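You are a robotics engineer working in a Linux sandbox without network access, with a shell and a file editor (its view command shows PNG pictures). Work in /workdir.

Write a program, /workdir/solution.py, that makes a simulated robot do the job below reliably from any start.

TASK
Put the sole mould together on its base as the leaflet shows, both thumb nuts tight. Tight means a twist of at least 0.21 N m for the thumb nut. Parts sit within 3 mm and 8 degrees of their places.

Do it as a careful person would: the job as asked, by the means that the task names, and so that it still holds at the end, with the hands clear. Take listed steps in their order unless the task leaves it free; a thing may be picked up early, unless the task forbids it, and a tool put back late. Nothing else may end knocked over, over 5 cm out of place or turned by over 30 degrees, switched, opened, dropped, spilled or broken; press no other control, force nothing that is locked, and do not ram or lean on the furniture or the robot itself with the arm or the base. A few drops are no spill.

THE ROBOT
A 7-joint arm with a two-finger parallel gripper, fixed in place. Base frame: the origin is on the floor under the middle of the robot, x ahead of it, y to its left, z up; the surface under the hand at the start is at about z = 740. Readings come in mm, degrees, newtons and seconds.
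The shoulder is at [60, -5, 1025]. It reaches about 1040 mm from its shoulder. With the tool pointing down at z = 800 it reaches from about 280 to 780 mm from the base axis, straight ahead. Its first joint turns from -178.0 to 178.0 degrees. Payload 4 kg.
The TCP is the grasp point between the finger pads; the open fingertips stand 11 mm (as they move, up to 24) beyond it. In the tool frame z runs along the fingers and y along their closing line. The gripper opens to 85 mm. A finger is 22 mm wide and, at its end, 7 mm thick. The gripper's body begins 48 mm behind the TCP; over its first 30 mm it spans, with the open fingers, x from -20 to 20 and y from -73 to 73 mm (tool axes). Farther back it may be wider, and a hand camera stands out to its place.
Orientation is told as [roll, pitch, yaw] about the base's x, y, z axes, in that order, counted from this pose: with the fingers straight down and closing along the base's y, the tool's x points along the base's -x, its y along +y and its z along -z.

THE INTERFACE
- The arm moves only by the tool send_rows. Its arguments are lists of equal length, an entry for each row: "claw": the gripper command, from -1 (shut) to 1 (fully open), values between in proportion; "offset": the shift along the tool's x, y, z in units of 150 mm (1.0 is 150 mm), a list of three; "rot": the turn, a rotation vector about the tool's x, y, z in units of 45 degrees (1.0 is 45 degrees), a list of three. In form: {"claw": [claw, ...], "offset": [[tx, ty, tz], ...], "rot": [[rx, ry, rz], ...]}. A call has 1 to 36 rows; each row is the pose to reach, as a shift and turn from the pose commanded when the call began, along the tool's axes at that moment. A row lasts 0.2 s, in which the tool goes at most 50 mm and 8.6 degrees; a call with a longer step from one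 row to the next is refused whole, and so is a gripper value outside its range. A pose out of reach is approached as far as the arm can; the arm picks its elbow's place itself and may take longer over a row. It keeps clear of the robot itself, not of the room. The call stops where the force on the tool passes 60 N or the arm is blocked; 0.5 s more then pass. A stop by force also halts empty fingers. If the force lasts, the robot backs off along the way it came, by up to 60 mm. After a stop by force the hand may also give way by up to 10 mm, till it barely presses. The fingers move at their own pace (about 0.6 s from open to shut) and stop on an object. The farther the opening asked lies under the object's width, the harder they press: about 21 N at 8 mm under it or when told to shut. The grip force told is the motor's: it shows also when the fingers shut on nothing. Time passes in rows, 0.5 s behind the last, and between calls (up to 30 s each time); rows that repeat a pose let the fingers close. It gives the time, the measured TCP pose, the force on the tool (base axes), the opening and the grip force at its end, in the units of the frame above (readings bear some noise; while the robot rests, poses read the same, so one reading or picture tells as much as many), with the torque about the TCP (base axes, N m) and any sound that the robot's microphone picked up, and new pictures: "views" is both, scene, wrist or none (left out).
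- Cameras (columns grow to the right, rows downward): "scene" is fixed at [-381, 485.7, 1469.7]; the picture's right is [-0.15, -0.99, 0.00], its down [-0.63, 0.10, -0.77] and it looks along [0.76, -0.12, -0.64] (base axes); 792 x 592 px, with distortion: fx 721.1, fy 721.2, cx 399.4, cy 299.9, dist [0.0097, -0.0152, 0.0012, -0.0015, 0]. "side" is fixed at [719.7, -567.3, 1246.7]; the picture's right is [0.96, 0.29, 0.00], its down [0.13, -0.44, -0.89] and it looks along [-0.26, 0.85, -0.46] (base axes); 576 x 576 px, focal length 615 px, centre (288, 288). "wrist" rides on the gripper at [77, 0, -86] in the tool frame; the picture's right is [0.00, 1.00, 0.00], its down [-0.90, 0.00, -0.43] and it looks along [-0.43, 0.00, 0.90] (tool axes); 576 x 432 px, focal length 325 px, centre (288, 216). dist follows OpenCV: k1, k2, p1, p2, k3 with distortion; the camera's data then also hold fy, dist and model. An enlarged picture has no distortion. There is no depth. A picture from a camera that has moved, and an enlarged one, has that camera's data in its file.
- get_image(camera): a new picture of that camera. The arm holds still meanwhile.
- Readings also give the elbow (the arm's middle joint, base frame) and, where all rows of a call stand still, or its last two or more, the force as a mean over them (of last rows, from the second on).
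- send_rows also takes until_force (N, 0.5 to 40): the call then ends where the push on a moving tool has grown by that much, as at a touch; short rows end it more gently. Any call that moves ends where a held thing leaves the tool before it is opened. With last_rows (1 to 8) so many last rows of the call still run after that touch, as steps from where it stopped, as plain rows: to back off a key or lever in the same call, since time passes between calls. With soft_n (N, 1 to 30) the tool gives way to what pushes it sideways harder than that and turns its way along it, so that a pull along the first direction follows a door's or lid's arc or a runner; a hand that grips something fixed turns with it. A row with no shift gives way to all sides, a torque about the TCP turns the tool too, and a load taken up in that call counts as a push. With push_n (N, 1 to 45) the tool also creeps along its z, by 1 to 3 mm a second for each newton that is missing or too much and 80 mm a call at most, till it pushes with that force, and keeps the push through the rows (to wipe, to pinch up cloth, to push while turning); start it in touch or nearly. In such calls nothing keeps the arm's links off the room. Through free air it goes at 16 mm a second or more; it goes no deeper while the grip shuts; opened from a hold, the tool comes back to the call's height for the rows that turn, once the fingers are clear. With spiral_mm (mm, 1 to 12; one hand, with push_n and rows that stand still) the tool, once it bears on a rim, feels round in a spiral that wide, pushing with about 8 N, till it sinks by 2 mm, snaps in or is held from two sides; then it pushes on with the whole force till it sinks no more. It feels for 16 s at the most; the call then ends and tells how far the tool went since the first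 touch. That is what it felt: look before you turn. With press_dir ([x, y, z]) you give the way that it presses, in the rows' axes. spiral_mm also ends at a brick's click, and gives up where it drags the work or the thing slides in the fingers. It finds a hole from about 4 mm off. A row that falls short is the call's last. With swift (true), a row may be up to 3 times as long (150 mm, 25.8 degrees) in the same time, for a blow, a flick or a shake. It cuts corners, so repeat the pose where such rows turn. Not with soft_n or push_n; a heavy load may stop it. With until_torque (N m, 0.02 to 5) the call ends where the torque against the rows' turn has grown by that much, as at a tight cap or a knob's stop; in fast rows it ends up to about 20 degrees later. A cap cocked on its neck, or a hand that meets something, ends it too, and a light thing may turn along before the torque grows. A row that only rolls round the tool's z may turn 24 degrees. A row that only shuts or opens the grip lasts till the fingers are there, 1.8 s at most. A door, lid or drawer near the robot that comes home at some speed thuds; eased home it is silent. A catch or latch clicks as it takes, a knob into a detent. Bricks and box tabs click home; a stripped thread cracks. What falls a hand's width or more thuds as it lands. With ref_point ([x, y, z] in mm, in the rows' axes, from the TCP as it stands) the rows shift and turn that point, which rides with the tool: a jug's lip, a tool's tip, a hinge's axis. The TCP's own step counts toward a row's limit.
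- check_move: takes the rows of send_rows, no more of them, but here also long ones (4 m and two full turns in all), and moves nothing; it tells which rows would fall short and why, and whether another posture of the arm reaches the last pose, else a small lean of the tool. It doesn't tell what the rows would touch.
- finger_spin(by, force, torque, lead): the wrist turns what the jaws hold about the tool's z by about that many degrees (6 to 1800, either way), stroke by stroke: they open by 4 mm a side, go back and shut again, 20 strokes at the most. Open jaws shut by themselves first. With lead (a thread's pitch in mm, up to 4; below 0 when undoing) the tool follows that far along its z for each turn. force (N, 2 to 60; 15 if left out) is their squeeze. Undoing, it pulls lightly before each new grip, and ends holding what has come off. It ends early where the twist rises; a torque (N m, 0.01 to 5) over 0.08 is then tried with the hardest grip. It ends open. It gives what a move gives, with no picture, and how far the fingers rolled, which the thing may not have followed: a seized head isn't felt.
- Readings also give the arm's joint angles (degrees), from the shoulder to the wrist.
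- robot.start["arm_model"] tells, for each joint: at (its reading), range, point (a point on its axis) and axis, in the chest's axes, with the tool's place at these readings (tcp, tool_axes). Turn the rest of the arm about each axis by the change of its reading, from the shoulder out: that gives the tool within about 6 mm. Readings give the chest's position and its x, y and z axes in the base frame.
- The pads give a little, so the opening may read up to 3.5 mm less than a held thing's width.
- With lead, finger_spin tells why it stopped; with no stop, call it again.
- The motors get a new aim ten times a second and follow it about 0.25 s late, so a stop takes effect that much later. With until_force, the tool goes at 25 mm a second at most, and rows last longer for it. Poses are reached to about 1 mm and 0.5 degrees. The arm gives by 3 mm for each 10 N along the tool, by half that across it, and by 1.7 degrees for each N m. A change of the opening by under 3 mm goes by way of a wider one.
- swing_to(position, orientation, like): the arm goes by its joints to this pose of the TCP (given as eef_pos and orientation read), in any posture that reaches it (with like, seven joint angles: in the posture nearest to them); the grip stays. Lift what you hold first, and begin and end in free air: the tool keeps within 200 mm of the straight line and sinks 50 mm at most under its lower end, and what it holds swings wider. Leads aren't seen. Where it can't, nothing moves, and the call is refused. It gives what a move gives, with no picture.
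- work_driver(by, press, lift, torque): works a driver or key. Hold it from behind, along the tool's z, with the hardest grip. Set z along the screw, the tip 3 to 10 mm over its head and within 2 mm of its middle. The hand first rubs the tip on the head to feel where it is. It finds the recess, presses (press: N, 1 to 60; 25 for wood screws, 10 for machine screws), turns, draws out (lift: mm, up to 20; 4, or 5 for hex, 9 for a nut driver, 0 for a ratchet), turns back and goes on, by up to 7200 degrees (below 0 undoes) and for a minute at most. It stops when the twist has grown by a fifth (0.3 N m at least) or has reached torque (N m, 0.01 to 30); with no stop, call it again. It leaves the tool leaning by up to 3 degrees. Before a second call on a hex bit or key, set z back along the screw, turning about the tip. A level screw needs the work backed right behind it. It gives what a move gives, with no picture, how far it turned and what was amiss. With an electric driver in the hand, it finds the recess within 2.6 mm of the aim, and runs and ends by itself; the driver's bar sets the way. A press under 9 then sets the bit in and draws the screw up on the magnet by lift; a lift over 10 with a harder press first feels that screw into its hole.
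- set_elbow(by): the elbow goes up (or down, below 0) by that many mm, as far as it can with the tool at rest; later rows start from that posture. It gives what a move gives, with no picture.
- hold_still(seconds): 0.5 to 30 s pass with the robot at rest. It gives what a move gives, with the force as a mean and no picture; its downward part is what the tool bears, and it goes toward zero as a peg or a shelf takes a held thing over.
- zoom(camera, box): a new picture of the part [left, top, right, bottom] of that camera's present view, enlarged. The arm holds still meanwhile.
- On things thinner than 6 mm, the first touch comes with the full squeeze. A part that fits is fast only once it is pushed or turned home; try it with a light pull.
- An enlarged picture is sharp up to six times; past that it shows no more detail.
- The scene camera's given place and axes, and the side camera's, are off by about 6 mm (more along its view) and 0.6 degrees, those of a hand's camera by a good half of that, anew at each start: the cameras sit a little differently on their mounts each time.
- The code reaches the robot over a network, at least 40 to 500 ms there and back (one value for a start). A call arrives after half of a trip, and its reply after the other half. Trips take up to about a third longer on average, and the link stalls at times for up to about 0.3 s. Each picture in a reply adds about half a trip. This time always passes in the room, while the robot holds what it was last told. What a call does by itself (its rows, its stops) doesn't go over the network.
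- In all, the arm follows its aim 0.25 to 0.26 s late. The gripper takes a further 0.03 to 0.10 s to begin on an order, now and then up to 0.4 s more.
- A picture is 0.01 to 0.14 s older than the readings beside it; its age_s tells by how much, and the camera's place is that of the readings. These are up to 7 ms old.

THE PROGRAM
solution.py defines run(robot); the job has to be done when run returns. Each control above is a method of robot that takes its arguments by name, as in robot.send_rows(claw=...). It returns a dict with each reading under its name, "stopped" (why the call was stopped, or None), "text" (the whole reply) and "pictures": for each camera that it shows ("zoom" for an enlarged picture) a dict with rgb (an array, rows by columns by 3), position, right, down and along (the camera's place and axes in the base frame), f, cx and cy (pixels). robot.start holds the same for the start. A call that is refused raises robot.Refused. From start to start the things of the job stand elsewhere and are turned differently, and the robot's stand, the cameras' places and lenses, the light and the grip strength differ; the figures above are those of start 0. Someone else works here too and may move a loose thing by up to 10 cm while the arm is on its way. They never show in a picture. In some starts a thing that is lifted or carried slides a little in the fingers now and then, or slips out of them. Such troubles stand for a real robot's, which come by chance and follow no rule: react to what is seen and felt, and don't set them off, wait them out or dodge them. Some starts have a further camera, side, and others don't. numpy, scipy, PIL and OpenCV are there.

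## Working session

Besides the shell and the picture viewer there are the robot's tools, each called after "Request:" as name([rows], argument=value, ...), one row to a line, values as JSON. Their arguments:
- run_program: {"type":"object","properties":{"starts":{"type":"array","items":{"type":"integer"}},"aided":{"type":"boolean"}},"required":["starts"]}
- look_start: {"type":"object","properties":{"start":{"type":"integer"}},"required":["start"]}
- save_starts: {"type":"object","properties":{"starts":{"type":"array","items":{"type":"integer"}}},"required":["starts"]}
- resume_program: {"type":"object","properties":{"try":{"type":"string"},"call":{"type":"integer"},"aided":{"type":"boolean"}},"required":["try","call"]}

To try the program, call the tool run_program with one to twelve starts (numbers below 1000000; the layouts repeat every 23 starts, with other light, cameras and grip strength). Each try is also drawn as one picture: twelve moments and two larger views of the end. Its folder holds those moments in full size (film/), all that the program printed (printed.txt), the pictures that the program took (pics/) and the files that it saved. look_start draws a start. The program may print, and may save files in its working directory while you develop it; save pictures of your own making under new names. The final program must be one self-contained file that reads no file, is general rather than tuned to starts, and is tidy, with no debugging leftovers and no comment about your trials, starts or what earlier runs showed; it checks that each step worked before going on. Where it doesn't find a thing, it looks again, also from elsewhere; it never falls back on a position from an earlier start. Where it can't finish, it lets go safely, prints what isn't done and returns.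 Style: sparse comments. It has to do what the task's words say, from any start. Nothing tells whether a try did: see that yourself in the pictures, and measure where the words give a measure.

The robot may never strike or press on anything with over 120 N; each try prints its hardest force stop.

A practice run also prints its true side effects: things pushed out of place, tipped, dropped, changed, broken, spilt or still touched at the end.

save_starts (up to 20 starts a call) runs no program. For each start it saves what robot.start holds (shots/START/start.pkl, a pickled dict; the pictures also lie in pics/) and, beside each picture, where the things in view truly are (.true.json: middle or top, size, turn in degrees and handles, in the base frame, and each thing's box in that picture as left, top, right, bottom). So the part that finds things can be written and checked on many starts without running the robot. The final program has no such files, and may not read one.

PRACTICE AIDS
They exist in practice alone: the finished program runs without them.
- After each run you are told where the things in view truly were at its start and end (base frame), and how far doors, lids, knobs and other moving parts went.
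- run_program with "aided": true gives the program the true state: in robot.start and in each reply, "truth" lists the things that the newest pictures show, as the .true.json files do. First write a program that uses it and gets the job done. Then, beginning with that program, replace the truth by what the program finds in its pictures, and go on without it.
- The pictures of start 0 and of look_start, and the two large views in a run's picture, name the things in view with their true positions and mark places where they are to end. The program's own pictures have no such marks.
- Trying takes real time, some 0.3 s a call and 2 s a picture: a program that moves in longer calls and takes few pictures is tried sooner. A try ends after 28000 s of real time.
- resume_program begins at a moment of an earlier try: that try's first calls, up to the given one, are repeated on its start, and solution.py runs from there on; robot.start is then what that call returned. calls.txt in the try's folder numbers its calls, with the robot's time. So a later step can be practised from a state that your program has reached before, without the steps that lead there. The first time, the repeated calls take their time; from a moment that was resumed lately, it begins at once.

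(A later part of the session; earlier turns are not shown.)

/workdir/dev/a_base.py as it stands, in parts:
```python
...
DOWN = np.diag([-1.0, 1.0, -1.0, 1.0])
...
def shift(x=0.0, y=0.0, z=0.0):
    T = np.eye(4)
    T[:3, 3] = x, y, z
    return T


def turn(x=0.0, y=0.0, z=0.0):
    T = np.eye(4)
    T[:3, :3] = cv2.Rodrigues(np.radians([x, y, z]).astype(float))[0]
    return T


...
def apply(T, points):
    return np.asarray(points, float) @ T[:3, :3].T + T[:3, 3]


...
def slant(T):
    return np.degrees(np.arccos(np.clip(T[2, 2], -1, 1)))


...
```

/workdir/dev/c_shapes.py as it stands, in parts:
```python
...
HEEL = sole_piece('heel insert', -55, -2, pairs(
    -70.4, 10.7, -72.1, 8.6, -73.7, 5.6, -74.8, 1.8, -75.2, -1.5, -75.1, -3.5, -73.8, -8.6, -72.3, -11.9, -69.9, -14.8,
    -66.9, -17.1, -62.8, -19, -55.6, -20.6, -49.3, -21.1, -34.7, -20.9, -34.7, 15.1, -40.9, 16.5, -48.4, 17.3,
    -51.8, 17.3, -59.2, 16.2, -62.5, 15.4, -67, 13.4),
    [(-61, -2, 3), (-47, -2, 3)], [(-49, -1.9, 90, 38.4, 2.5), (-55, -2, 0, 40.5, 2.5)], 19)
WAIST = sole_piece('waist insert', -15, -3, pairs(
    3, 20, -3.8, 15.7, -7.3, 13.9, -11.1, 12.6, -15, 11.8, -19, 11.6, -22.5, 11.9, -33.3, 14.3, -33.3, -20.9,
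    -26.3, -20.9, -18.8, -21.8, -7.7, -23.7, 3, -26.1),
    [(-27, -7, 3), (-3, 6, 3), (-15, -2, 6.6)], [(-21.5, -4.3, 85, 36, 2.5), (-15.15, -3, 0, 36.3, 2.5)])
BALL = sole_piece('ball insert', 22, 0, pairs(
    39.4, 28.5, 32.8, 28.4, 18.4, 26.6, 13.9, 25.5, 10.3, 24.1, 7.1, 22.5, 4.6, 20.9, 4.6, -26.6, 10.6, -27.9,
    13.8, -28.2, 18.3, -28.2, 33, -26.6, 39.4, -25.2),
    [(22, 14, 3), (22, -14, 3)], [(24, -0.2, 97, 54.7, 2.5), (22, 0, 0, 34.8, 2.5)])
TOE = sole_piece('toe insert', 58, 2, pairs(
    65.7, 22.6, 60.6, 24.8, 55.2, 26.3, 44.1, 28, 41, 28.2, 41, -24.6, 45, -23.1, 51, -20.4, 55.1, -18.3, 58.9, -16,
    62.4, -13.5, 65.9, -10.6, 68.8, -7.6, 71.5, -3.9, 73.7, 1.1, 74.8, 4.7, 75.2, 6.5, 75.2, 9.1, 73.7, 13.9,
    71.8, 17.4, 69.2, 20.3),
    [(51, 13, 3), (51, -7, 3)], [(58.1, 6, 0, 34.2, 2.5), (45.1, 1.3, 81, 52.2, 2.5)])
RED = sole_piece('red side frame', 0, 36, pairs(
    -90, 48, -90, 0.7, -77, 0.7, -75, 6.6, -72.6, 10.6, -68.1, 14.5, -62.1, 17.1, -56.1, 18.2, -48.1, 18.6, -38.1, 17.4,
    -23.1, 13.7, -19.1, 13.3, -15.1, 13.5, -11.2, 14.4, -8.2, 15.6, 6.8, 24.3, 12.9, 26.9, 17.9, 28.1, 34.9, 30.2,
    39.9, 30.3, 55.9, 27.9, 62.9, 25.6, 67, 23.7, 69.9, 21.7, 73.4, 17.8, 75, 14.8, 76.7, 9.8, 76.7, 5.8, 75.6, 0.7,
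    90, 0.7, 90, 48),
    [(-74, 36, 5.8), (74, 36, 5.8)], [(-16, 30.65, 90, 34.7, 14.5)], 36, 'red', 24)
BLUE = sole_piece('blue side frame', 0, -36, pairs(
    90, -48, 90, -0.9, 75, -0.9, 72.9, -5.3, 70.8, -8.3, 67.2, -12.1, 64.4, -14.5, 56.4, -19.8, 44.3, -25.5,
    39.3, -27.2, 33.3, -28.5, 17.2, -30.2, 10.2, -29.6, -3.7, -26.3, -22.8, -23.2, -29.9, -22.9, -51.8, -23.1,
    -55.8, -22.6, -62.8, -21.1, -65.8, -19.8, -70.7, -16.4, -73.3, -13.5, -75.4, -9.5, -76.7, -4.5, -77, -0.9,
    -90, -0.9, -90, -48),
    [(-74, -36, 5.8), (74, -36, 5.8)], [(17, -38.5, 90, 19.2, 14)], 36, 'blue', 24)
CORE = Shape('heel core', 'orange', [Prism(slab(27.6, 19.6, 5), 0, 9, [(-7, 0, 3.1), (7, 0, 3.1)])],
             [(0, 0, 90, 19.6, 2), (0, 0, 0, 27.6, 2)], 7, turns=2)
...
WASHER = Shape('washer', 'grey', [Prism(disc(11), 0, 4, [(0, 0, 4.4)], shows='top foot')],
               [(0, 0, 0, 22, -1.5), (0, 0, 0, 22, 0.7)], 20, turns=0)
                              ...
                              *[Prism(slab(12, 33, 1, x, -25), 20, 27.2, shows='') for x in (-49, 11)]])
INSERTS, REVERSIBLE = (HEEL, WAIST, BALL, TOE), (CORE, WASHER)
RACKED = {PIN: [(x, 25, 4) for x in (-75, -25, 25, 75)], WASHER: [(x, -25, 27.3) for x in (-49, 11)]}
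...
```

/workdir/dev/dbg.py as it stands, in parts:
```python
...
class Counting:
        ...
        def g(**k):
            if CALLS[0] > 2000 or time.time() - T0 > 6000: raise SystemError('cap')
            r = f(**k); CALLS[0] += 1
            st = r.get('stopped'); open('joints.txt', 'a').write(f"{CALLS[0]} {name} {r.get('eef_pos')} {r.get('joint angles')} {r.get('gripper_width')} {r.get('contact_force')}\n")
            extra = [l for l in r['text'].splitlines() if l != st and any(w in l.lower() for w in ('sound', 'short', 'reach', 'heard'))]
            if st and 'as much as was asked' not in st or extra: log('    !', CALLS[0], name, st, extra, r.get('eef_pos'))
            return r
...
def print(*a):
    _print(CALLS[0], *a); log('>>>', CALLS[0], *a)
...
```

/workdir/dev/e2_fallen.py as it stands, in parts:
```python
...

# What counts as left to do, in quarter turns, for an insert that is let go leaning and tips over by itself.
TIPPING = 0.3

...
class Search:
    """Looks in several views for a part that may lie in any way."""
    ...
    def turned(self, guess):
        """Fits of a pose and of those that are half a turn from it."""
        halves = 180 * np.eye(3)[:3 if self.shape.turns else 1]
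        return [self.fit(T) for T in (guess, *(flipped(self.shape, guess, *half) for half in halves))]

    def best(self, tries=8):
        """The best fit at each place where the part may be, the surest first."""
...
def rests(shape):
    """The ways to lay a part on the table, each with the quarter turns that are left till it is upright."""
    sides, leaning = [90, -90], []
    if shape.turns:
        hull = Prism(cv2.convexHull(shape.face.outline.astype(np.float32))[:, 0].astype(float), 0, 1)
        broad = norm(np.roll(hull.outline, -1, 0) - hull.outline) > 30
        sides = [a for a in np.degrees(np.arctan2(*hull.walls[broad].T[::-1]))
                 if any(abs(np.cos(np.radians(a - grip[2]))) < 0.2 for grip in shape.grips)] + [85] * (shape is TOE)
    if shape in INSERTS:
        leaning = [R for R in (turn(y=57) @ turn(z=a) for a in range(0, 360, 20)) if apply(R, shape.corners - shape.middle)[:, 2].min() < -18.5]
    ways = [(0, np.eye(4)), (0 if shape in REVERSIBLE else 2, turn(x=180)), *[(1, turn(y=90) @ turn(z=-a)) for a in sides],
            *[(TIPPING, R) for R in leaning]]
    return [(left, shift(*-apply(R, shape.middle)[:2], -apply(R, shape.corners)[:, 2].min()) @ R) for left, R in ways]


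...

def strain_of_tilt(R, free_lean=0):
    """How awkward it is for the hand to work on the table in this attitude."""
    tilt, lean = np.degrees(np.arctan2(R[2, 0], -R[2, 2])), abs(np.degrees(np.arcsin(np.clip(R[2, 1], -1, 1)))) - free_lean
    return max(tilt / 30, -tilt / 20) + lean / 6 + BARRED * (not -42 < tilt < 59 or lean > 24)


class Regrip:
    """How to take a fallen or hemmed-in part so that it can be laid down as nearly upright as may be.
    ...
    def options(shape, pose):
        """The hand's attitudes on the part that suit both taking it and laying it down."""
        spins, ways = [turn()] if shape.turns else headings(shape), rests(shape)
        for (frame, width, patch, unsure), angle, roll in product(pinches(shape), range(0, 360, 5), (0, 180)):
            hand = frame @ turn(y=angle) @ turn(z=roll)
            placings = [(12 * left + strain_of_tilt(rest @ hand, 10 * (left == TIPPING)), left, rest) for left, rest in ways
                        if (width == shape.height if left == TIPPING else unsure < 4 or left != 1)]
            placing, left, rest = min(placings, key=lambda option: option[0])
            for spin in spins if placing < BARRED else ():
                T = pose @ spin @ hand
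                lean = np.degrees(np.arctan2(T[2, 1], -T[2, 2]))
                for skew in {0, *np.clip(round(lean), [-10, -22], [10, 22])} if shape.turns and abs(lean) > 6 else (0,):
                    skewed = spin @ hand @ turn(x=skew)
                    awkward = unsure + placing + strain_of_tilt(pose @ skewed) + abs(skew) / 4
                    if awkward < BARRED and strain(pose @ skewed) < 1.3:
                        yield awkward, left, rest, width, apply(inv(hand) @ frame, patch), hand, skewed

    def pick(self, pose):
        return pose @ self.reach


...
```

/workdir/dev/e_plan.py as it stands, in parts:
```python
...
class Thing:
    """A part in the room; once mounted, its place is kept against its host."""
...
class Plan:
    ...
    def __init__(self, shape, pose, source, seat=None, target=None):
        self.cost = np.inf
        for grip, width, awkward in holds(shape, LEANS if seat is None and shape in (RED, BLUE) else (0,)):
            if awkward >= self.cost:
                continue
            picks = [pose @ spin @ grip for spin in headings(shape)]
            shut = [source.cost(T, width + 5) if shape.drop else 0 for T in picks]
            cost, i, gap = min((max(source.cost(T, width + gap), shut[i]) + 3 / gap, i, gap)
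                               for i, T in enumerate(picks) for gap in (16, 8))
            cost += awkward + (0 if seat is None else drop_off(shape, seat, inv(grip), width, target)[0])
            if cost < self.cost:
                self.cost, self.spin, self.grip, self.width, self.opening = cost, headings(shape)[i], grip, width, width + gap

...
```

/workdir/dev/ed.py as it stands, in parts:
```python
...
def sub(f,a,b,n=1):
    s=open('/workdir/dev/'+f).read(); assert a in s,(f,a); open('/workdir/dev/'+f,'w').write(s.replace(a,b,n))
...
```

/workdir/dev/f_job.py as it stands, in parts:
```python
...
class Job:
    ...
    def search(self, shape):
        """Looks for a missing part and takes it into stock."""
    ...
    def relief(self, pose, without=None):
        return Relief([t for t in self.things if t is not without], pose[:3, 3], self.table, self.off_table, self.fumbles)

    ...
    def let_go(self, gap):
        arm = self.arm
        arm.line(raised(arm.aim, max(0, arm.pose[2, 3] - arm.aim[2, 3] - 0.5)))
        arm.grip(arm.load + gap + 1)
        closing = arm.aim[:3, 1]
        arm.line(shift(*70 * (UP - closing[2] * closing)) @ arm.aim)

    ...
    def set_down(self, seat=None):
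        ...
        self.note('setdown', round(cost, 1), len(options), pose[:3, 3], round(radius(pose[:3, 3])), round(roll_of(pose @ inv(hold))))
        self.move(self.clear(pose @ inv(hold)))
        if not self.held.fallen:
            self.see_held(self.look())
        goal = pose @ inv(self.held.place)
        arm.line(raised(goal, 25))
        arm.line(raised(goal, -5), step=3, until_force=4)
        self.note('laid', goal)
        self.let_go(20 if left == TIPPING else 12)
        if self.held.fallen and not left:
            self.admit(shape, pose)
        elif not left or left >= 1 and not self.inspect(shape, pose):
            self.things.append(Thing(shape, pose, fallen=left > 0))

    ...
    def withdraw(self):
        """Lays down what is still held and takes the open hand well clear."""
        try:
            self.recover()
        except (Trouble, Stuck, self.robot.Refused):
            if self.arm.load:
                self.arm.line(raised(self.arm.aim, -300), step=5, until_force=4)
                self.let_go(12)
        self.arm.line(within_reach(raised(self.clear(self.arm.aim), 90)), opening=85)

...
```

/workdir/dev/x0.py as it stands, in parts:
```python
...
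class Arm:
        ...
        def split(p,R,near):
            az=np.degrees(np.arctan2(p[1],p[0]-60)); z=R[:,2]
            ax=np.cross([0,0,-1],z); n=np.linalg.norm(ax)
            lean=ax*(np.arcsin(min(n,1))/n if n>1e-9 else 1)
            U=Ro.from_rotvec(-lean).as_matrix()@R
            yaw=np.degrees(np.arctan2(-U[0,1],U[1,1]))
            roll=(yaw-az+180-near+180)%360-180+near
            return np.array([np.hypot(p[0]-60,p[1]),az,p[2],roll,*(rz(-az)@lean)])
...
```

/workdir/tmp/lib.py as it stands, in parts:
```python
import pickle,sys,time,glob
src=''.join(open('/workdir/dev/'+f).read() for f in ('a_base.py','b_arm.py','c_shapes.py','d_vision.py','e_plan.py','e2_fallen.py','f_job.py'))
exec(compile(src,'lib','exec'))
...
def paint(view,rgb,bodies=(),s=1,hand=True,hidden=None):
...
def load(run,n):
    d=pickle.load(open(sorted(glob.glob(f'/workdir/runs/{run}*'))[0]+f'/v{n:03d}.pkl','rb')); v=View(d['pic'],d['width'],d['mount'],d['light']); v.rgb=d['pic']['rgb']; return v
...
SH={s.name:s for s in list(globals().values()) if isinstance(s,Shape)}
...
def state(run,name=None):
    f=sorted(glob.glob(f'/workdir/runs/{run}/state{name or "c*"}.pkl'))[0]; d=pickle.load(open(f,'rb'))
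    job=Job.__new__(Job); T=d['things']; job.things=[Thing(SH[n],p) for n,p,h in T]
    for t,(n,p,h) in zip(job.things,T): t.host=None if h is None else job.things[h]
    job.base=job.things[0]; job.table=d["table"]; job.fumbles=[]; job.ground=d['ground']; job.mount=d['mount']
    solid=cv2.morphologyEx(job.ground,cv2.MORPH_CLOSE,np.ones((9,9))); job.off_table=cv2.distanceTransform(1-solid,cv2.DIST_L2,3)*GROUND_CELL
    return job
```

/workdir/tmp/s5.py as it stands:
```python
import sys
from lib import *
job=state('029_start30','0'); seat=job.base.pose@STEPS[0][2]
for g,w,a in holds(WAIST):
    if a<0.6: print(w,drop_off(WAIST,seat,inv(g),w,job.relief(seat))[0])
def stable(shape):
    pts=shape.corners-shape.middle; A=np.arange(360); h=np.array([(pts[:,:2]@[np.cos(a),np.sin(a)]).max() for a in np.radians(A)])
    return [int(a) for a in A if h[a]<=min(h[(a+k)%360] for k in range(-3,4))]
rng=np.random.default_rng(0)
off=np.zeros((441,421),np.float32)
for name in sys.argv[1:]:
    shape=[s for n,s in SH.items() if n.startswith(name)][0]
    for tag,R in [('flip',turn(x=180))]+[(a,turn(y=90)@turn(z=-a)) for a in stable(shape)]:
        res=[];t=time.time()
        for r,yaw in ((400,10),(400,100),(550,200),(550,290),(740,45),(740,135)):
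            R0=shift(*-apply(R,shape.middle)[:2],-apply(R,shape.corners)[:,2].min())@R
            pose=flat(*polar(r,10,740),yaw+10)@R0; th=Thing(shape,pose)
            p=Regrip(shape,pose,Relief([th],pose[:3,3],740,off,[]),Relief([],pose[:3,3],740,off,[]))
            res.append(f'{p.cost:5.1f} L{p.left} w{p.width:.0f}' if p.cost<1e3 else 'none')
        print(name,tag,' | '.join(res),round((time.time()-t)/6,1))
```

Request:
run_program(starts=[3,7])

```text
start 3: the program ran to its end; ended at 331 s after 136 calls; force stops 0; side effects: none; picture: runs/037_start3/film.png
truly, at the start (base frame, mm): mould base middle [391.0, 539.0, 776.0], turned 128.0 degrees; heel insert middle [32.0, 567.0, 746.0], turned 92.0 degrees; waist insert middle [491.0, 289.0, 746.0], turned -70.0 degrees; ball insert middle [355.0, 353.0, 746.0], turned 118.0 degrees; toe insert middle [203.0, 555.0, 746.0], turned -165.0 degrees; heel core middle [344.0, 727.0, 744.0], turned -140.0 degrees; size plug middle [274.0, 751.0, 750.0], turned 56.0 degrees; guide pin middle [554.0, 238.0, 769.0], turned -42.0 degrees; guide pin middle [591.0, 205.0, 769.0], turned -42.0 degrees; guide pin middle [629.0, 171.0, 769.0], turned -42.0 degrees; guide pin middle [666.0, 138.0, 769.0], turned -42.0 degrees; side frame middle [191.0, 438.0, 752.0], turned -55.0 degrees; side frame middle [132.0, 686.0, 752.0], turned 54.0 degrees; mould lid middle [739.0, 318.0, 752.0], turned -111.0 degrees; sprue bush middle [429.0, 249.0, 753.0], turned -153.0 degrees; washer middle [539.0, 184.0, 769.0], turned -42.0 degrees
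truly, at the end (base frame, mm): mould base middle [391.0, 539.0, 776.0], turned 128.0 degrees; heel insert middle [42.0, 566.0, 746.0], turned -131.0 degrees; waist insert middle [491.0, 289.0, 746.0], turned -70.0 degrees; ball insert middle [355.0, 353.0, 746.0], turned 118.0 degrees; toe insert middle [245.0, 536.0, 746.0], turned 132.0 degrees; heel core middle [344.0, 727.0, 744.0], turned -140.0 degrees; size plug middle [274.0, 751.0, 750.0], turned 56.0 degrees; guide pin middle [554.0, 238.0, 769.0], turned -42.0 degrees; guide pin middle [591.0, 205.0, 769.0], turned -42.0 degrees; guide pin middle [629.0, 171.0, 769.0], turned -42.0 degrees; guide pin middle [666.0, 138.0, 769.0], turned -42.0 degrees; side frame middle [191.0, 438.0, 752.0], turned -55.0 degrees; side frame middle [132.0, 686.0, 752.0], turned 54.0 degrees; mould lid middle [739.0, 318.0, 752.0], turned -111.0 degrees; sprue bush middle [429.0, 249.0, 753.0], turned -153.0 degrees; washer middle [539.0, 184.0, 769.0], turned -42.0 degrees
81 OK toe insert [1, 0.3]
136 OK heel insert [1, 0.3]

start 7: the program ran to its end; ended at 763 s after 220 calls; force stops 0; side effects: none; picture: runs/037_start7/film.png
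truly, at the start (base frame, mm): mould base middle [364.0, 501.0, 776.0], turned 0.0 degrees; heel insert middle [239.0, 350.0, 746.0], turned 121.0 degrees; waist insert middle [343.0, 387.0, 746.0], turned 27.0 degrees; ball insert middle [351.0, 629.0, 746.0], turned 116.0 degrees; toe insert middle [453.0, 345.0, 746.0], turned -31.0 degrees; heel core middle [272.0, 405.0, 744.0], turned -179.0 degrees; size plug middle [133.0, 420.0, 750.0], turned -154.0 degrees; guide pin middle [558.0, 433.0, 769.0], turned -9.0 degrees; guide pin middle [607.0, 425.0, 769.0], turned -9.0 degrees; guide pin middle [656.0, 417.0, 769.0], turned -9.0 degrees; guide pin middle [706.0, 409.0, 769.0], turned -9.0 degrees; side frame middle [-43.0, 387.0, 752.0], turned -170.0 degrees; side frame middle [20.0, 649.0, 752.0], turned -35.0 degrees; mould lid middle [674.0, 599.0, 752.0], turned -32.0 degrees; sprue bush middle [726.0, 295.0, 753.0], turned 117.0 degrees; washer middle [574.0, 380.0, 769.0], turned -9.0 degrees
truly, at the end (base frame, mm): mould base middle [364.0, 501.0, 776.0], turned 0.0 degrees; heel insert middle [239.0, 350.0, 746.0], turned 121.0 degrees; waist insert middle [129.0, 155.0, 52.0], turned 111.0 degrees; ball insert middle [351.0, 629.0, 746.0], turned 116.0 degrees; toe insert middle [480.0, 335.0, 746.0], turned 89.0 degrees; heel core middle [272.0, 405.0, 744.0], turned -179.0 degrees; size plug middle [133.0, 420.0, 750.0], turned -154.0 degrees; guide pin middle [558.0, 433.0, 769.0], turned -9.0 degrees; guide pin middle [607.0, 425.0, 769.0], turned -9.0 degrees; guide pin middle [656.0, 417.0, 769.0], turned -9.0 degrees; guide pin middle [706.0, 409.0, 769.0], turned -9.0 degrees; side frame middle [-43.0, 387.0, 752.0], turned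 -170.0 degrees; side frame middle [20.0, 649.0, 752.0], turned -35.0 degrees; mould lid middle [674.0, 599.0, 752.0], turned -32.0 degrees; sprue bush middle [726.0, 295.0, 753.0], turned 117.0 degrees; washer middle [574.0, 380.0, 769.0], turned -9.0 degrees
83 OK toe insert [1, 0.3]
110 Trying again: the part slipped out of the fingers.
213 FAIL waist insert Stuck('the waist insert was not found')
```

```bash
cd /workdir/runs; for s in 3 7; do grep -v -E "grip    err|found" 037_start$s/log.txt | cut -c1-150; done
```

```text
 29 mount   -0.1 6 [-0.64, -0.4, 6.45, -0.39, 0.05, 0.17] [389.8 540.  739.5] 127.63 0.31
 29 stock   v14 missing []
== toe insert [1, 0.3] 79
 29 plan    cost 0.19 w34.2 tilt 0 lean 0 open 50.2 RELAY
 31 seen    v14 toe insert [-0.3 -0.3 -0.3] [202.5 555.3 739.5]
 34 setdown 101.1 25 [233.  532.6 739.5] 560 -61
 36 held    v15 toe insert q0.92 u0.95 s0.78 [ 0.4 -0.   0.1  0.7  0.3 -0.5] F [ 0.6  0.7 -0.5] [-1. -2. -2.] w 34.9
 38 laid    err [-1.3  0.4  0.3] [-0.2 -0.2  0.1] F [ 0.4 -0.2 -0.2] w 34.9 30.5 t 82.3
 41 regrip  toe insert cost 18.7 left 1 w 34.2 open 52.2 pick tilt 35 roll -60 put tilt 55
 45 setdown 7.0 25 [239.9 534.2 764.2] 564 -90
 48 laid    err [-0.2  0.6  2.1] [ 0.1  0.  -0.2] F [ 0.1 -0.2  0. ] w 34.7 30.5 t 112.4
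 58 inspect v18 toe insert 0.28 0.37 0.25 0.17 0.86 [233.5 538.6 762.3] [-95.8  28.7  -0. ]
   admit toe insert [233.5 538.6 760.8] slant 90 fallen True
 58 regrip  toe insert cost 9.2 left 0.3 w 12 open 30 pick tilt 6 roll 1 put tilt 33
 62 setdown 0.0 6 [237.3 537.7 757.7] 566 31
 65 laid    err [ 1.4 -0.6  0.1] [-0.   0.2 -0. ] F [-1.2  0.1  1. ] w 12.1 30.4 t 151.2
 81 inspect v24 toe insert 0.98 0.66 0.20 0.15 [245.  532.4 745.7] [  0.1   0.7 100. ]
   admit toe insert [245.  532.4 745.5] slant 0 fallen False
>>> 81 OK toe insert [1, 0.3]
== heel insert [1, 0.3] 271
 81 plan    cost 0.19 w38.4 tilt 0 lean 0 open 54.4 RELAY
 83 seen    v25 heel insert [0.1 0.1 0. ] [ 31.7 567.9 739.5]
 86 setdown 101.0 25 [ 40.5 559.7 739.5] 560 89
 89 held    v26 heel insert q1.00 u1.00 s0.73 [-1.1 -1.6 -1.  -0.1  1.3 -0.3] F [ 0.3  0.  -0.4] [-3.  2.  0.] w 38.5
 91 laid    err [ 1.1 -0.  -0.9] [-0.1  0.2 -0.1] F [0.  0.5 0.5] w 38.5 30.8 t 208.7
 94 regrip  heel insert cost 17.9 left 1 w 38.4 open 56.4 pick tilt 55 roll 91 put tilt 35
 99 setdown 6.7 25 [ 45.8 556.8 759.8] 557 58
102 laid    err [ 0.3 -0.1  1. ] [ 0.1  0.1 -0. ] F [-0.3 -0.2  1.3] w 38.4 30.4 t 240.4
113 inspect v29 heel insert 0.75 0.69 0.42 0.38 0.74 [ 40.2 560.2 757.9] [-88.   47.5  -0.4]
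   admit heel insert [ 40.2 560.2 757.3] slant 90 fallen True
113 regrip  heel insert cost 9.7 left 0.3 w 12 open 30 pick tilt 1 roll -30 put tilt 38
117 setdown 0.0 6 [ 44.3 564.9 760.4] 565 55
120 laid    err [-0.3  0.6  0.5] [-0.1  0.1  0. ] F [-0.1 -0.3  0.7] w 12.0 30.5 t 295.4
136 inspect v35 heel insert 0.97 0.93 0.43 0.42 [ 39.4 565.2 746.1] [  0.8  -0.6 100. ]
   admit heel insert [ 39.4 565.2 745.5] slant 0 fallen False
>>> 136 OK heel insert [1, 0.3]
 28 mount   -0.0 8 [3.61, 1.47, -1.2, 0.1, -0.06, 0.18] [365.1 501.1 740. ] 0.02 0.33
 28 stock   v14 missing []
== toe insert [1, 0.3] 78
 28 plan    cost 0.19 w34.2 tilt 0 lean 0 open 50.2 RELAY
 30 seen    v14 toe insert [0.4 0.5 0.1] [453.9 345.6 740. ]
 33 setdown 101.0 25 [466.  340.7 740. ] 530 90
 35 held    v15 toe insert q0.93 u0.95 s0.76 [ 0.2 -0.2 -0.2 -1.  -0.2 -0.5] F [ 0.4 -0.6  0.1] [ 2.  0. -3.] w 34.6
 37 laid    err [ 0.6 -0.1  0.3] [-0.2  0.   0.2] F [ 0.8 -0.6  0.2] w 34.6 41.7 t 84.9
 40 regrip  toe insert cost 18.9 left 1 w 34.2 open 52.2 pick tilt 35 roll -90 put tilt 55
 45 setdown 7.0 25 [472.9 342.1 764.7] 536 -60
 49 laid    err [0.1 0.5 0.7] [ 0.2 -0.  -0.1] F [0.  0.6 0.4] w 34.9 41.7 t 123.5
 60 inspect v18 toe insert 0.18 0.16 0.23 0.21 0.83 [469.7 349.4 762.7] [-94.6  32.5  -0.1]
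   admit toe insert [469.7 349.4 761.4] slant 90 fallen True
 60 regrip  toe insert cost 9.2 left 0.3 w 12 open 30 pick tilt 3 roll 30 put tilt 33
 64 setdown 0.0 6 [472.3 342.8 758.2] 536 31
 67 laid    err [-0.1  0.2 -4.4] [ 0.1  0.2 -0. ] F [-0.3  0.3  2.1] w 12.1 41.9 t 167.3
 83 inspect v24 toe insert 0.98 0.66 0.12 0.18 [478.2 331.1 745.4] [ -0.3   0.5 100. ]
   admit toe insert [478.2 331.1 746. ] slant 0 fallen False
>>> 83 OK toe insert [1, 0.3]
== waist insert [1, 0.3] 290
 83 regrip  waist insert cost 19.8 left 1 w 36.3 open 54.3 pick tilt 35 roll -116 put tilt 55
 88 setdown 7.0 25 [390.6 376.1 759.9] 501 88
 93 laid    err [ 0.3  0.1 -3.2] [ 0.  -0.   0.1] F [ 0.6 -0.5  0.3] w 36.9 41.9 t 248.5
105 inspect v27 waist insert 0.80 0.46 0.45 0.46 0.81 [395.2 372.1 763.7] [ 73.8 -67.5  -0. ]
   admit waist insert [395.2 372.1 763. ] slant 90 fallen True
105 regrip  waist insert cost 9.1 left 0.3 w 12 open 30 pick tilt 2 roll -0 put tilt 33
109 setdown 0.1 6 [398.1 372.  756.9] 503 -119
    ! 110 send_rows stopped in row 11: the held thing left the tool; the commanded pose is now the measured one ['heard: thud'] [396.5, 372.3, 864.7]
>>> 110 Trying again: the part slipped out of the fingers.
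140 inspect v41 waist insert 0.20 0.40 0.20 0.33 0.00 [196.2 731.9 762.7] [ -6.8 -97.2 -22.5]
147 inspect v44 waist insert 0.20 0.08 0.29 0.21 [130.  247.9 762.2] [-10.1  96.9 -22.7]
154 inspect v47 waist insert 0.18 0.18 0.28 0.21 [251.4 725.9 762.9] [ -9.7 -92.5 -36.7]
190 inspect v64 waist insert 0.25 0.04 0.19 0.05 [232.5 250.3 761.8] [ -0.   96.1 -27.5]
196 inspect v67 waist insert 0.21 0.18 0.34 0.31 [211.8 733.3 759. ] [ 6.1 95.2 30.1]
    ! 200 set_elbow None ['out of reach, approached as far as the arm can: row 1'] [0.0, 261.8, 888.5]
    ! 204 set_elbow None ['out of reach, approached as far as the arm can: row 1'] [-1.0, 261.0, 887.1]
    ! 208 set_elbow None ['out of reach, approached as far as the arm can: row 1'] [-0.6, 261.3, 888.7]
213 inspect v70 waist insert 0.00 0.00 0.04 0.00 0.00 0.00 0.00 [  5.4 255.9 774.7] [  5.8 -92.6  37.4]
Traceback (most recent call last):
  File "solution.py", line 1928, in run
    job.insist(once, shape)
    ~~~~~~~~~~^^^^^^^^^^^^^
  File "solution.py", line 1775, in insist
    return step(*arguments)
  File "solution.py", line 1909, in once
    if job.missing(shape): job.search(shape)
                           ~~~~~~~~~~^^^^^^^
  File "solution.py", line 1400, in search
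```

```bash
cd /workdir/runs; grep -E "inspect.*(frame|lid)" 0[23]*/log.txt | python3 -c "
import sys,re
for l in sys.stdin:
    m=re.search(r'([a-z ]+) ([\d. ]+) \[(.*?)\] \[(.*?)\]',l)
    b=max(map(float,m.group(2).split()))
    if b>.55: print(l[:12],m.group(1),b,m.group(3),'|',m.group(4))
"; cd ../tmp; python3 -c "
from lib import *
print([(s.name,len(s.skin),s.middle.round(1).tolist()) for s in SH.values()])"
```

```text
[('base', 227, [0.0, 0.0, 36.0]), ('heel insert', 51, [2.7, 0.0, 6.0]), ('waist insert', 35, [1.1, -2.6, 6.0]), ('ball insert', 41, [0.0, 0.0, 6.0]), ('toe insert', 41, [-3.5, 2.3, 6.0]), ('red side frame', 80, [-7.3, -4.8, 12.0]), ('blue side frame', 75, [0.2, 4.2, 12.0]), ('heel core', 55, [-0.0, -0.0, 4.5]), ('lid', 197, [-0.0, -0.0, 12.0]), ('size plug', 69, [0.0, -0.0, 10.4]), ('guide pin', 25, [-0.0, 0.0, 25.5]), ('sprue bush', 89, [-0.0, 0.0, 12.8]), ('washer', 60, [0.0, 0.0, 2.0]), ('thumb nut', 76, [0.0, 0.0, 8.0]), ('rack', 229, [-0.6, 0.2, 13.6])]Traceback (most recent call last):
  File "<string>", line 5, in <module>
    b=max(map(float,m.group(2).split()))
                    ^^^^^^^
AttributeError: 'NoneType' object has no attribute 'group'
```

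```bash
cd /workdir/runs; grep -E "inspect.*(frame|lid)" 0[23]*/log.txt | cut -c1-150
```

```text
025_start6/log.txt:121 inspect blue side frame [np.float64(0.92), np.float64(0.14), np.float64(0.74), np.float64(0.13)] [450.1 511.4 802.9] [43.9  9.6
025_start6/log.txt:134 inspect blue side frame [np.float64(0.91), np.float64(0.13), np.float64(0.73), np.float64(0.13)] [450.2 511.4 802.9] [44.   9.7
025_start6/log.txt:147 inspect blue side frame [np.float64(0.93), np.float64(0.14), np.float64(0.74), np.float64(0.12)] [450.2 511.5 802.8] [43.9  9.6
025_start6/log.txt:160 inspect blue side frame [np.float64(0.94), np.float64(0.13), np.float64(0.75), np.float64(0.13)] [450.1 511.5 803.2] [44.   9.5
025_start6/log.txt:173 inspect blue side frame [np.float64(0.91), np.float64(0.14), np.float64(0.73), np.float64(0.13)] [450.1 511.5 803.3] [44.1  9.6
025_start6/log.txt:187 inspect blue side frame [np.float64(0.92), np.float64(0.14), np.float64(0.73), np.float64(0.13)] [450.2 511.5 802.9] [44.   9.6
025_start6/log.txt:200 inspect blue side frame [np.float64(0.93), np.float64(0.13), np.float64(0.74), np.float64(0.13)] [450.1 511.4 803.1] [44.   9.5
025_start6/log.txt:213 inspect blue side frame [np.float64(0.92), np.float64(0.15), np.float64(0.74), np.float64(0.12)] [450.  511.5 803. ] [43.9  9.7
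025_start6/log.txt:227 inspect blue side frame [np.float64(0.93), np.float64(0.15), np.float64(0.74), np.float64(0.13)] [450.3 511.4 802.8] [43.9  9.6
025_start6/log.txt:240 inspect blue side frame [np.float64(0.93), np.float64(0.14), np.float64(0.75), np.float64(0.14)] [450.3 511.5 802.9] [44.   9.7
025_start6/log.txt:254 inspect blue side frame [np.float64(0.92), np.float64(0.14), np.float64(0.75), np.float64(0.13)] [450.  511.4 803. ] [44.1  9.7
025_start6/log.txt:267 inspect blue side frame [np.float64(0.87), np.float64(0.13), np.float64(0.71), np.float64(0.13)] [450.1 511.4 803.1] [44.2  9.9
027_start0/log.txt:278 inspect v68 blue side frame 0.67 0.19 0.76 0.17 [460.2 297.6 792.7] [58.6 65.2 48.1]
027_start0/log.txt:308 inspect v82 blue side frame 0.67 0.17 0.78 0.25 [460.1 297.6 792.8] [58.7 65.2 48.1]
027_start0/log.txt:321 inspect v88 blue side frame 0.44 0.36 0.45 0.37 [453.5 289.3 797. ] [-67.  -73.6   9.9]
027_start0/log.txt:343 inspect v99 blue side frame 0.77 0.15 0.67 0.15 [460.  297.6 792.8] [58.8 65.1 48.1]
027_start0/log.txt:379 inspect v113 blue side frame 0.79 0.15 0.70 0.15 [460.5 300.5 792.5] [61.2 62.7 48.3]
027_start0/log.txt:408 inspect v127 blue side frame 0.76 0.15 0.67 0.16 [460.4 300.5 792.5] [61.2 62.7 48.2]
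027_start0/log.txt:437 inspect v141 blue side frame 0.77 0.28 0.68 0.17 [460.6 300.5 792.6] [61.3 62.6 48.2]
027_start0/log.txt:474 inspect v155 blue side frame 0.67 0.26 0.77 0.26 [460.2 300.8 792.4] [61.7 62.2 48.2]
027_start0/log.txt:510 inspect v169 blue side frame 0.75 0.16 0.66 0.17 [460.3 300.1 793.2] [61.1 62.7 48.3]
027_start0/log.txt:539 inspect v183 blue side frame 0.69 0.13 0.78 0.27 [460.4 300.1 792.5] [61.2 62.7 48.2]
027_start0/log.txt:569 inspect v197 blue side frame 0.78 0.17 0.69 0.17 [460.2 300.1 792.9] [61.2 62.7 48.2]
028_start27/log.txt:238 inspect v54 blue side frame 0.98 0.11 0.71 0.12 [ 467.1 -251.   751.7] [ -0.7   0.2 100. ]
028_start34/log.txt:273 inspect v51 blue side frame 0.98 0.12 0.74 0.13 [186.5 611.5 752.1] [ -0.6  -0.6 100. ]
028_start37/log.txt:238 inspect v52 blue side frame 0.96 0.14 0.71 0.14 [110.8 562.1 751.7] [  0.3  -0.2 100. ]
029_start40/log.txt:261 inspect v58 lid 0.96 0.00 0.00 0.96 [833.6 258.1 752.4] [  0.2   0.  100. ]
033_start12/log.txt:233 inspect v52 blue side frame 0.97 0.13 0.70 0.13 [106.9 582.5 751.5] [  0.1   0.  100. ]
033_start26/log.txt:404 inspect v101 red side frame 0.99 0.17 0.32 0.05 [177.4 649.9 751.7] [  0.2  -0.3 100. ]
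034_start49/log.txt:349 inspect v77 red side frame 0.97 0.18 0.30 0.05 [244.3 606.  751.9] [ -0.6   0.  100. ]
034_start53/log.txt:403 inspect v88 blue side frame 0.97 0.11 0.75 0.11 [  9.5 397.2 752.2] [ -0.3  -0.7 100. ]
034_start56/log.txt:269 inspect v62 red side frame 0.96 0.19 0.33 0.08 [269.5 463.2 752. ] [  0.6  -0.2 100. ]
034_start70/log.txt:346 inspect v84 blue side frame 0.95 0.13 0.65 0.14 [322.7 590.1 767. ] [-19.   -1.2  98.2]
034_start70/log.txt:397 inspect v94 red side frame 0.98 0.16 0.29 0.04 [261.1 674.8 751.7] [  0.2  -0.  100. ]
```

```bash
cd /workdir/dev; cat > /tmp/x.py <<'E'
from ed import *
sub('e2_fallen.py','TIPPING = 0.3','TIPPING = 0.6')
sub('e2_fallen.py','for an insert that is let go','for a flat part that is let go')
sub('e2_fallen.py''','''.min() < -18.5]
''','''.min() < -18.5]
    elif shape in FRAMES:
        leaning = [turn(y=44) @ turn(z=a) for a in (90, -90)]
''')
sub('e2_fallen.py','''def strain_of_tilt(R, free_lean=0):
    """How awkward it is for the hand to work on the table in this attitude."""
    tilt, lean = np.degrees(np.arctan2(R[2, 0], -R[2, 2])), abs(np.degrees(np.arcsin(np.clip(R[2, 1], -1, 1)))) - free_lean
''','''def strain_of_tilt(R, meant_to_lean=False):
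    """How awkward it is for the hand to work on the table in this attitude."""
    tilt = np.degrees(np.arctan2(R[2, 0], -R[2, 2]))
    lean = 0 if meant_to_lean else abs(np.degrees(np.arcsin(np.clip(R[2, 1], -1, 1))))
''')
sub('e2_fallen.py','10 * (left == TIPPING))','left == TIPPING)')
sub('f_job.py','self.let_go(20 if left == TIPPING else 12)','self.let_go(12)')
sub('c_shapes.py','INSERTS, REVERSIBLE = (HEEL, WAIST, BALL, TOE), (CORE, WASHER)','INSERTS, FRAMES, REVERSIBLE = (HEEL, WAIST, BALL, TOE), (RED, BLUE), (CORE, WASHER)')
sub('e_plan.py','shape in (RED, BLUE)','shape in FRAMES')
E
PYTHONPATH=. python3 /tmp/x.py; cd ../tmp;  (OMP_NUM_THREADS=1 python3 s5.py red toe > s5a.txt 2>&1 &  OMP_NUM_THREADS=1 python3 s5.py blue > s5b.txt 2>&1; wait); cat s5a.txt s5b.txt | grep -v "^36"; cat > s7.py <<'E'
from lib import *
for run,f in (('027_start0','regrip'),('025_start6','regrip')):
    print(run,[g.split('/')[-1] for g in sorted(glob.glob(f'/workdir/runs/{run}/state*'))])
E
python3 s7.py
```

```text
red flip  16.8 L1 w35 |  16.8 L1 w35 |  25.0 L2 w35 |  16.8 L1 w35 |  17.0 L1 w35 |  17.0 L1 w35 1.7
red 0  12.4 L0.6 w24 |  14.4 L0.6 w24 |  12.4 L0.6 w24 |  16.2 L1 w24 |  12.5 L0.6 w24 |  12.5 L0.6 w24 2.1
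red 90   9.7 L0.6 w24 |   9.7 L0.6 w24 |   9.7 L0.6 w24 |   9.7 L0.6 w24 |  11.0 L0.6 w24 |  11.0 L0.6 w24 1.7
red 180  12.4 L0.6 w24 |  12.5 L0.6 w24 |  12.5 L0.6 w24 | 105.4 L0 w35 |  14.4 L0.6 w24 |  14.4 L0.6 w24 2.6
red 270   8.8 L0.6 w24 |   8.8 L0.6 w24 |   8.8 L0.6 w24 |   8.8 L0.6 w24 |   9.7 L0.6 w24 |   9.7 L0.6 w24 1.6
toe flip  18.7 L1 w34 |  25.7 L2 w34 |  18.7 L1 w34 |  25.7 L2 w34 |  18.8 L1 w34 |  18.8 L1 w34 0.7
toe 17   8.9 L0.6 w12 |   8.9 L0.6 w12 |   8.9 L0.6 w12 |   8.9 L0.6 w12 |   9.3 L0.6 w12 |   9.3 L0.6 w12 0.7
toe 42   8.8 L0.6 w12 |   8.8 L0.6 w12 |   8.9 L0.6 w12 |   8.9 L0.6 w12 |   9.5 L0.6 w12 |   9.5 L0.6 w12 0.7
toe 57   8.9 L0.6 w12 |   8.9 L0.6 w12 |   8.9 L0.6 w12 |   8.9 L0.6 w12 |   9.3 L0.6 w12 |   9.3 L0.6 w12 0.7
toe 67   9.0 L0.6 w12 |   9.0 L0.6 w12 |   9.0 L0.6 w12 |   9.0 L0.6 w12 |   9.5 L0.6 w12 |   9.5 L0.6 w12 0.9
toe 180   9.4 L0.6 w12 |   9.4 L0.6 w12 |   9.4 L0.6 w12 |   9.5 L0.6 w12 |   9.4 L0.6 w12 |   9.4 L0.6 w12 0.9
toe 316   8.9 L0.6 w12 |   9.0 L0.6 w12 |   8.9 L0.6 w12 |   8.9 L0.6 w12 |   9.3 L0.6 w12 |   9.3 L0.6 w12 0.8
toe 324   8.9 L0.6 w12 |   8.9 L0.6 w12 |   8.9 L0.6 w12 |   9.0 L0.6 w12 |   9.5 L0.6 w12 |   9.5 L0.6 w12 0.8
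toe 336   8.2 L0 w52 |   8.4 L0 w52 |   8.9 L0.6 w12 |   8.2 L0 w52 |   9.3 L0.6 w12 |   8.4 L0 w52 0.7
blue flip  16.8 L1 w19 |  16.8 L1 w19 |  18.4 L1 w19 |  16.8 L1 w19 |  17.0 L1 w19 |  17.0 L1 w19 1.9
blue 0  12.4 L0.6 w24 |  12.5 L0.6 w24 |  12.5 L0.6 w24 |  18.8 L0 w53 |  14.7 L0.6 w24 |  14.7 L0.6 w24 2.4
blue 90   8.8 L0.6 w24 |   8.8 L0.6 w24 |   8.8 L0.6 w24 |   8.8 L0.6 w24 |   9.7 L0.6 w24 |   9.7 L0.6 w24 1.6
blue 180  12.5 L0.6 w24 |  18.6 L0 w53 |  12.4 L0.6 w24 |  18.6 L0 w53 |  12.6 L0.6 w24 |  12.6 L0.6 w24 2.5
blue 270   9.9 L0.6 w24 |   9.9 L0.6 w24 |   9.9 L0.6 w24 |   9.9 L0.6 w24 |  11.2 L0.6 w24 |  11.2 L0.6 w24 1.6
027_start0 ['state0.pkl', 'state1.pkl', 'state10.pkl', 'state2.pkl', 'state3.pkl', 'state4.pkl', 'state5.pkl', 'state6.pkl', 'state7.pkl', 'state8.pkl', 'state9.pkl', 'statec31.pkl', 'statef256.pkl', 'statef272.pkl', 'statef285.pkl', 'statef301.pkl', 'statef315.pkl', 'statef337.pkl', 'statef357.pkl', 'statef373.pkl', 'statef386.pkl', 'statef402.pkl', 'statef415.pkl', 'statef431.pkl', 'statef451.pkl', 'statef467.pkl', 'statef488.pkl', 'statef504.pkl', 'statef517.pkl', 'statef533.pkl', 'statef546.pkl', 'statef562.pkl', 'statef98.pkl']
025_start6 ['statec32.pkl']
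```

```bash
cd /workdir/tmp; cat > s7.py <<'E'
from lib import *
job=state('027_start0','f272')
views=[load('027_start0',n) for n in (66,67,68)]
s=Search(views,BLUE,job.things,job.relief(shift(460,297,792)))
fs=s.best(2); f=fs[0]
for T in [f.pose]+[x.pose for x in s.turned(f.pose) if x.merit>.6]:
    t=Thing(BLUE,T,fallen=True); job.things.append(t)
    p=Regrip(BLUE,T,job.relief(T),job.relief(T,t)); job.things.pop()
    print(apply(T,BLUE.middle),T[:3,2],T[:3,1],p.cost,p.left,p.width,slant(p.pick(T)@DOWN))
cv2.imwrite('o.png',np.hstack([paint(v,v.rgb,[(BLUE,f.pose)]) for v in views]))
E
OMP_NUM_THREADS=1 python3 s7.py
```

```text
Traceback (most recent call last):
  File "/workdir/tmp/s7.py", line 5, in <module>
    fs=s.best(2); f=fs[0]
                    ~~^^^
IndexError: list index out of range
```

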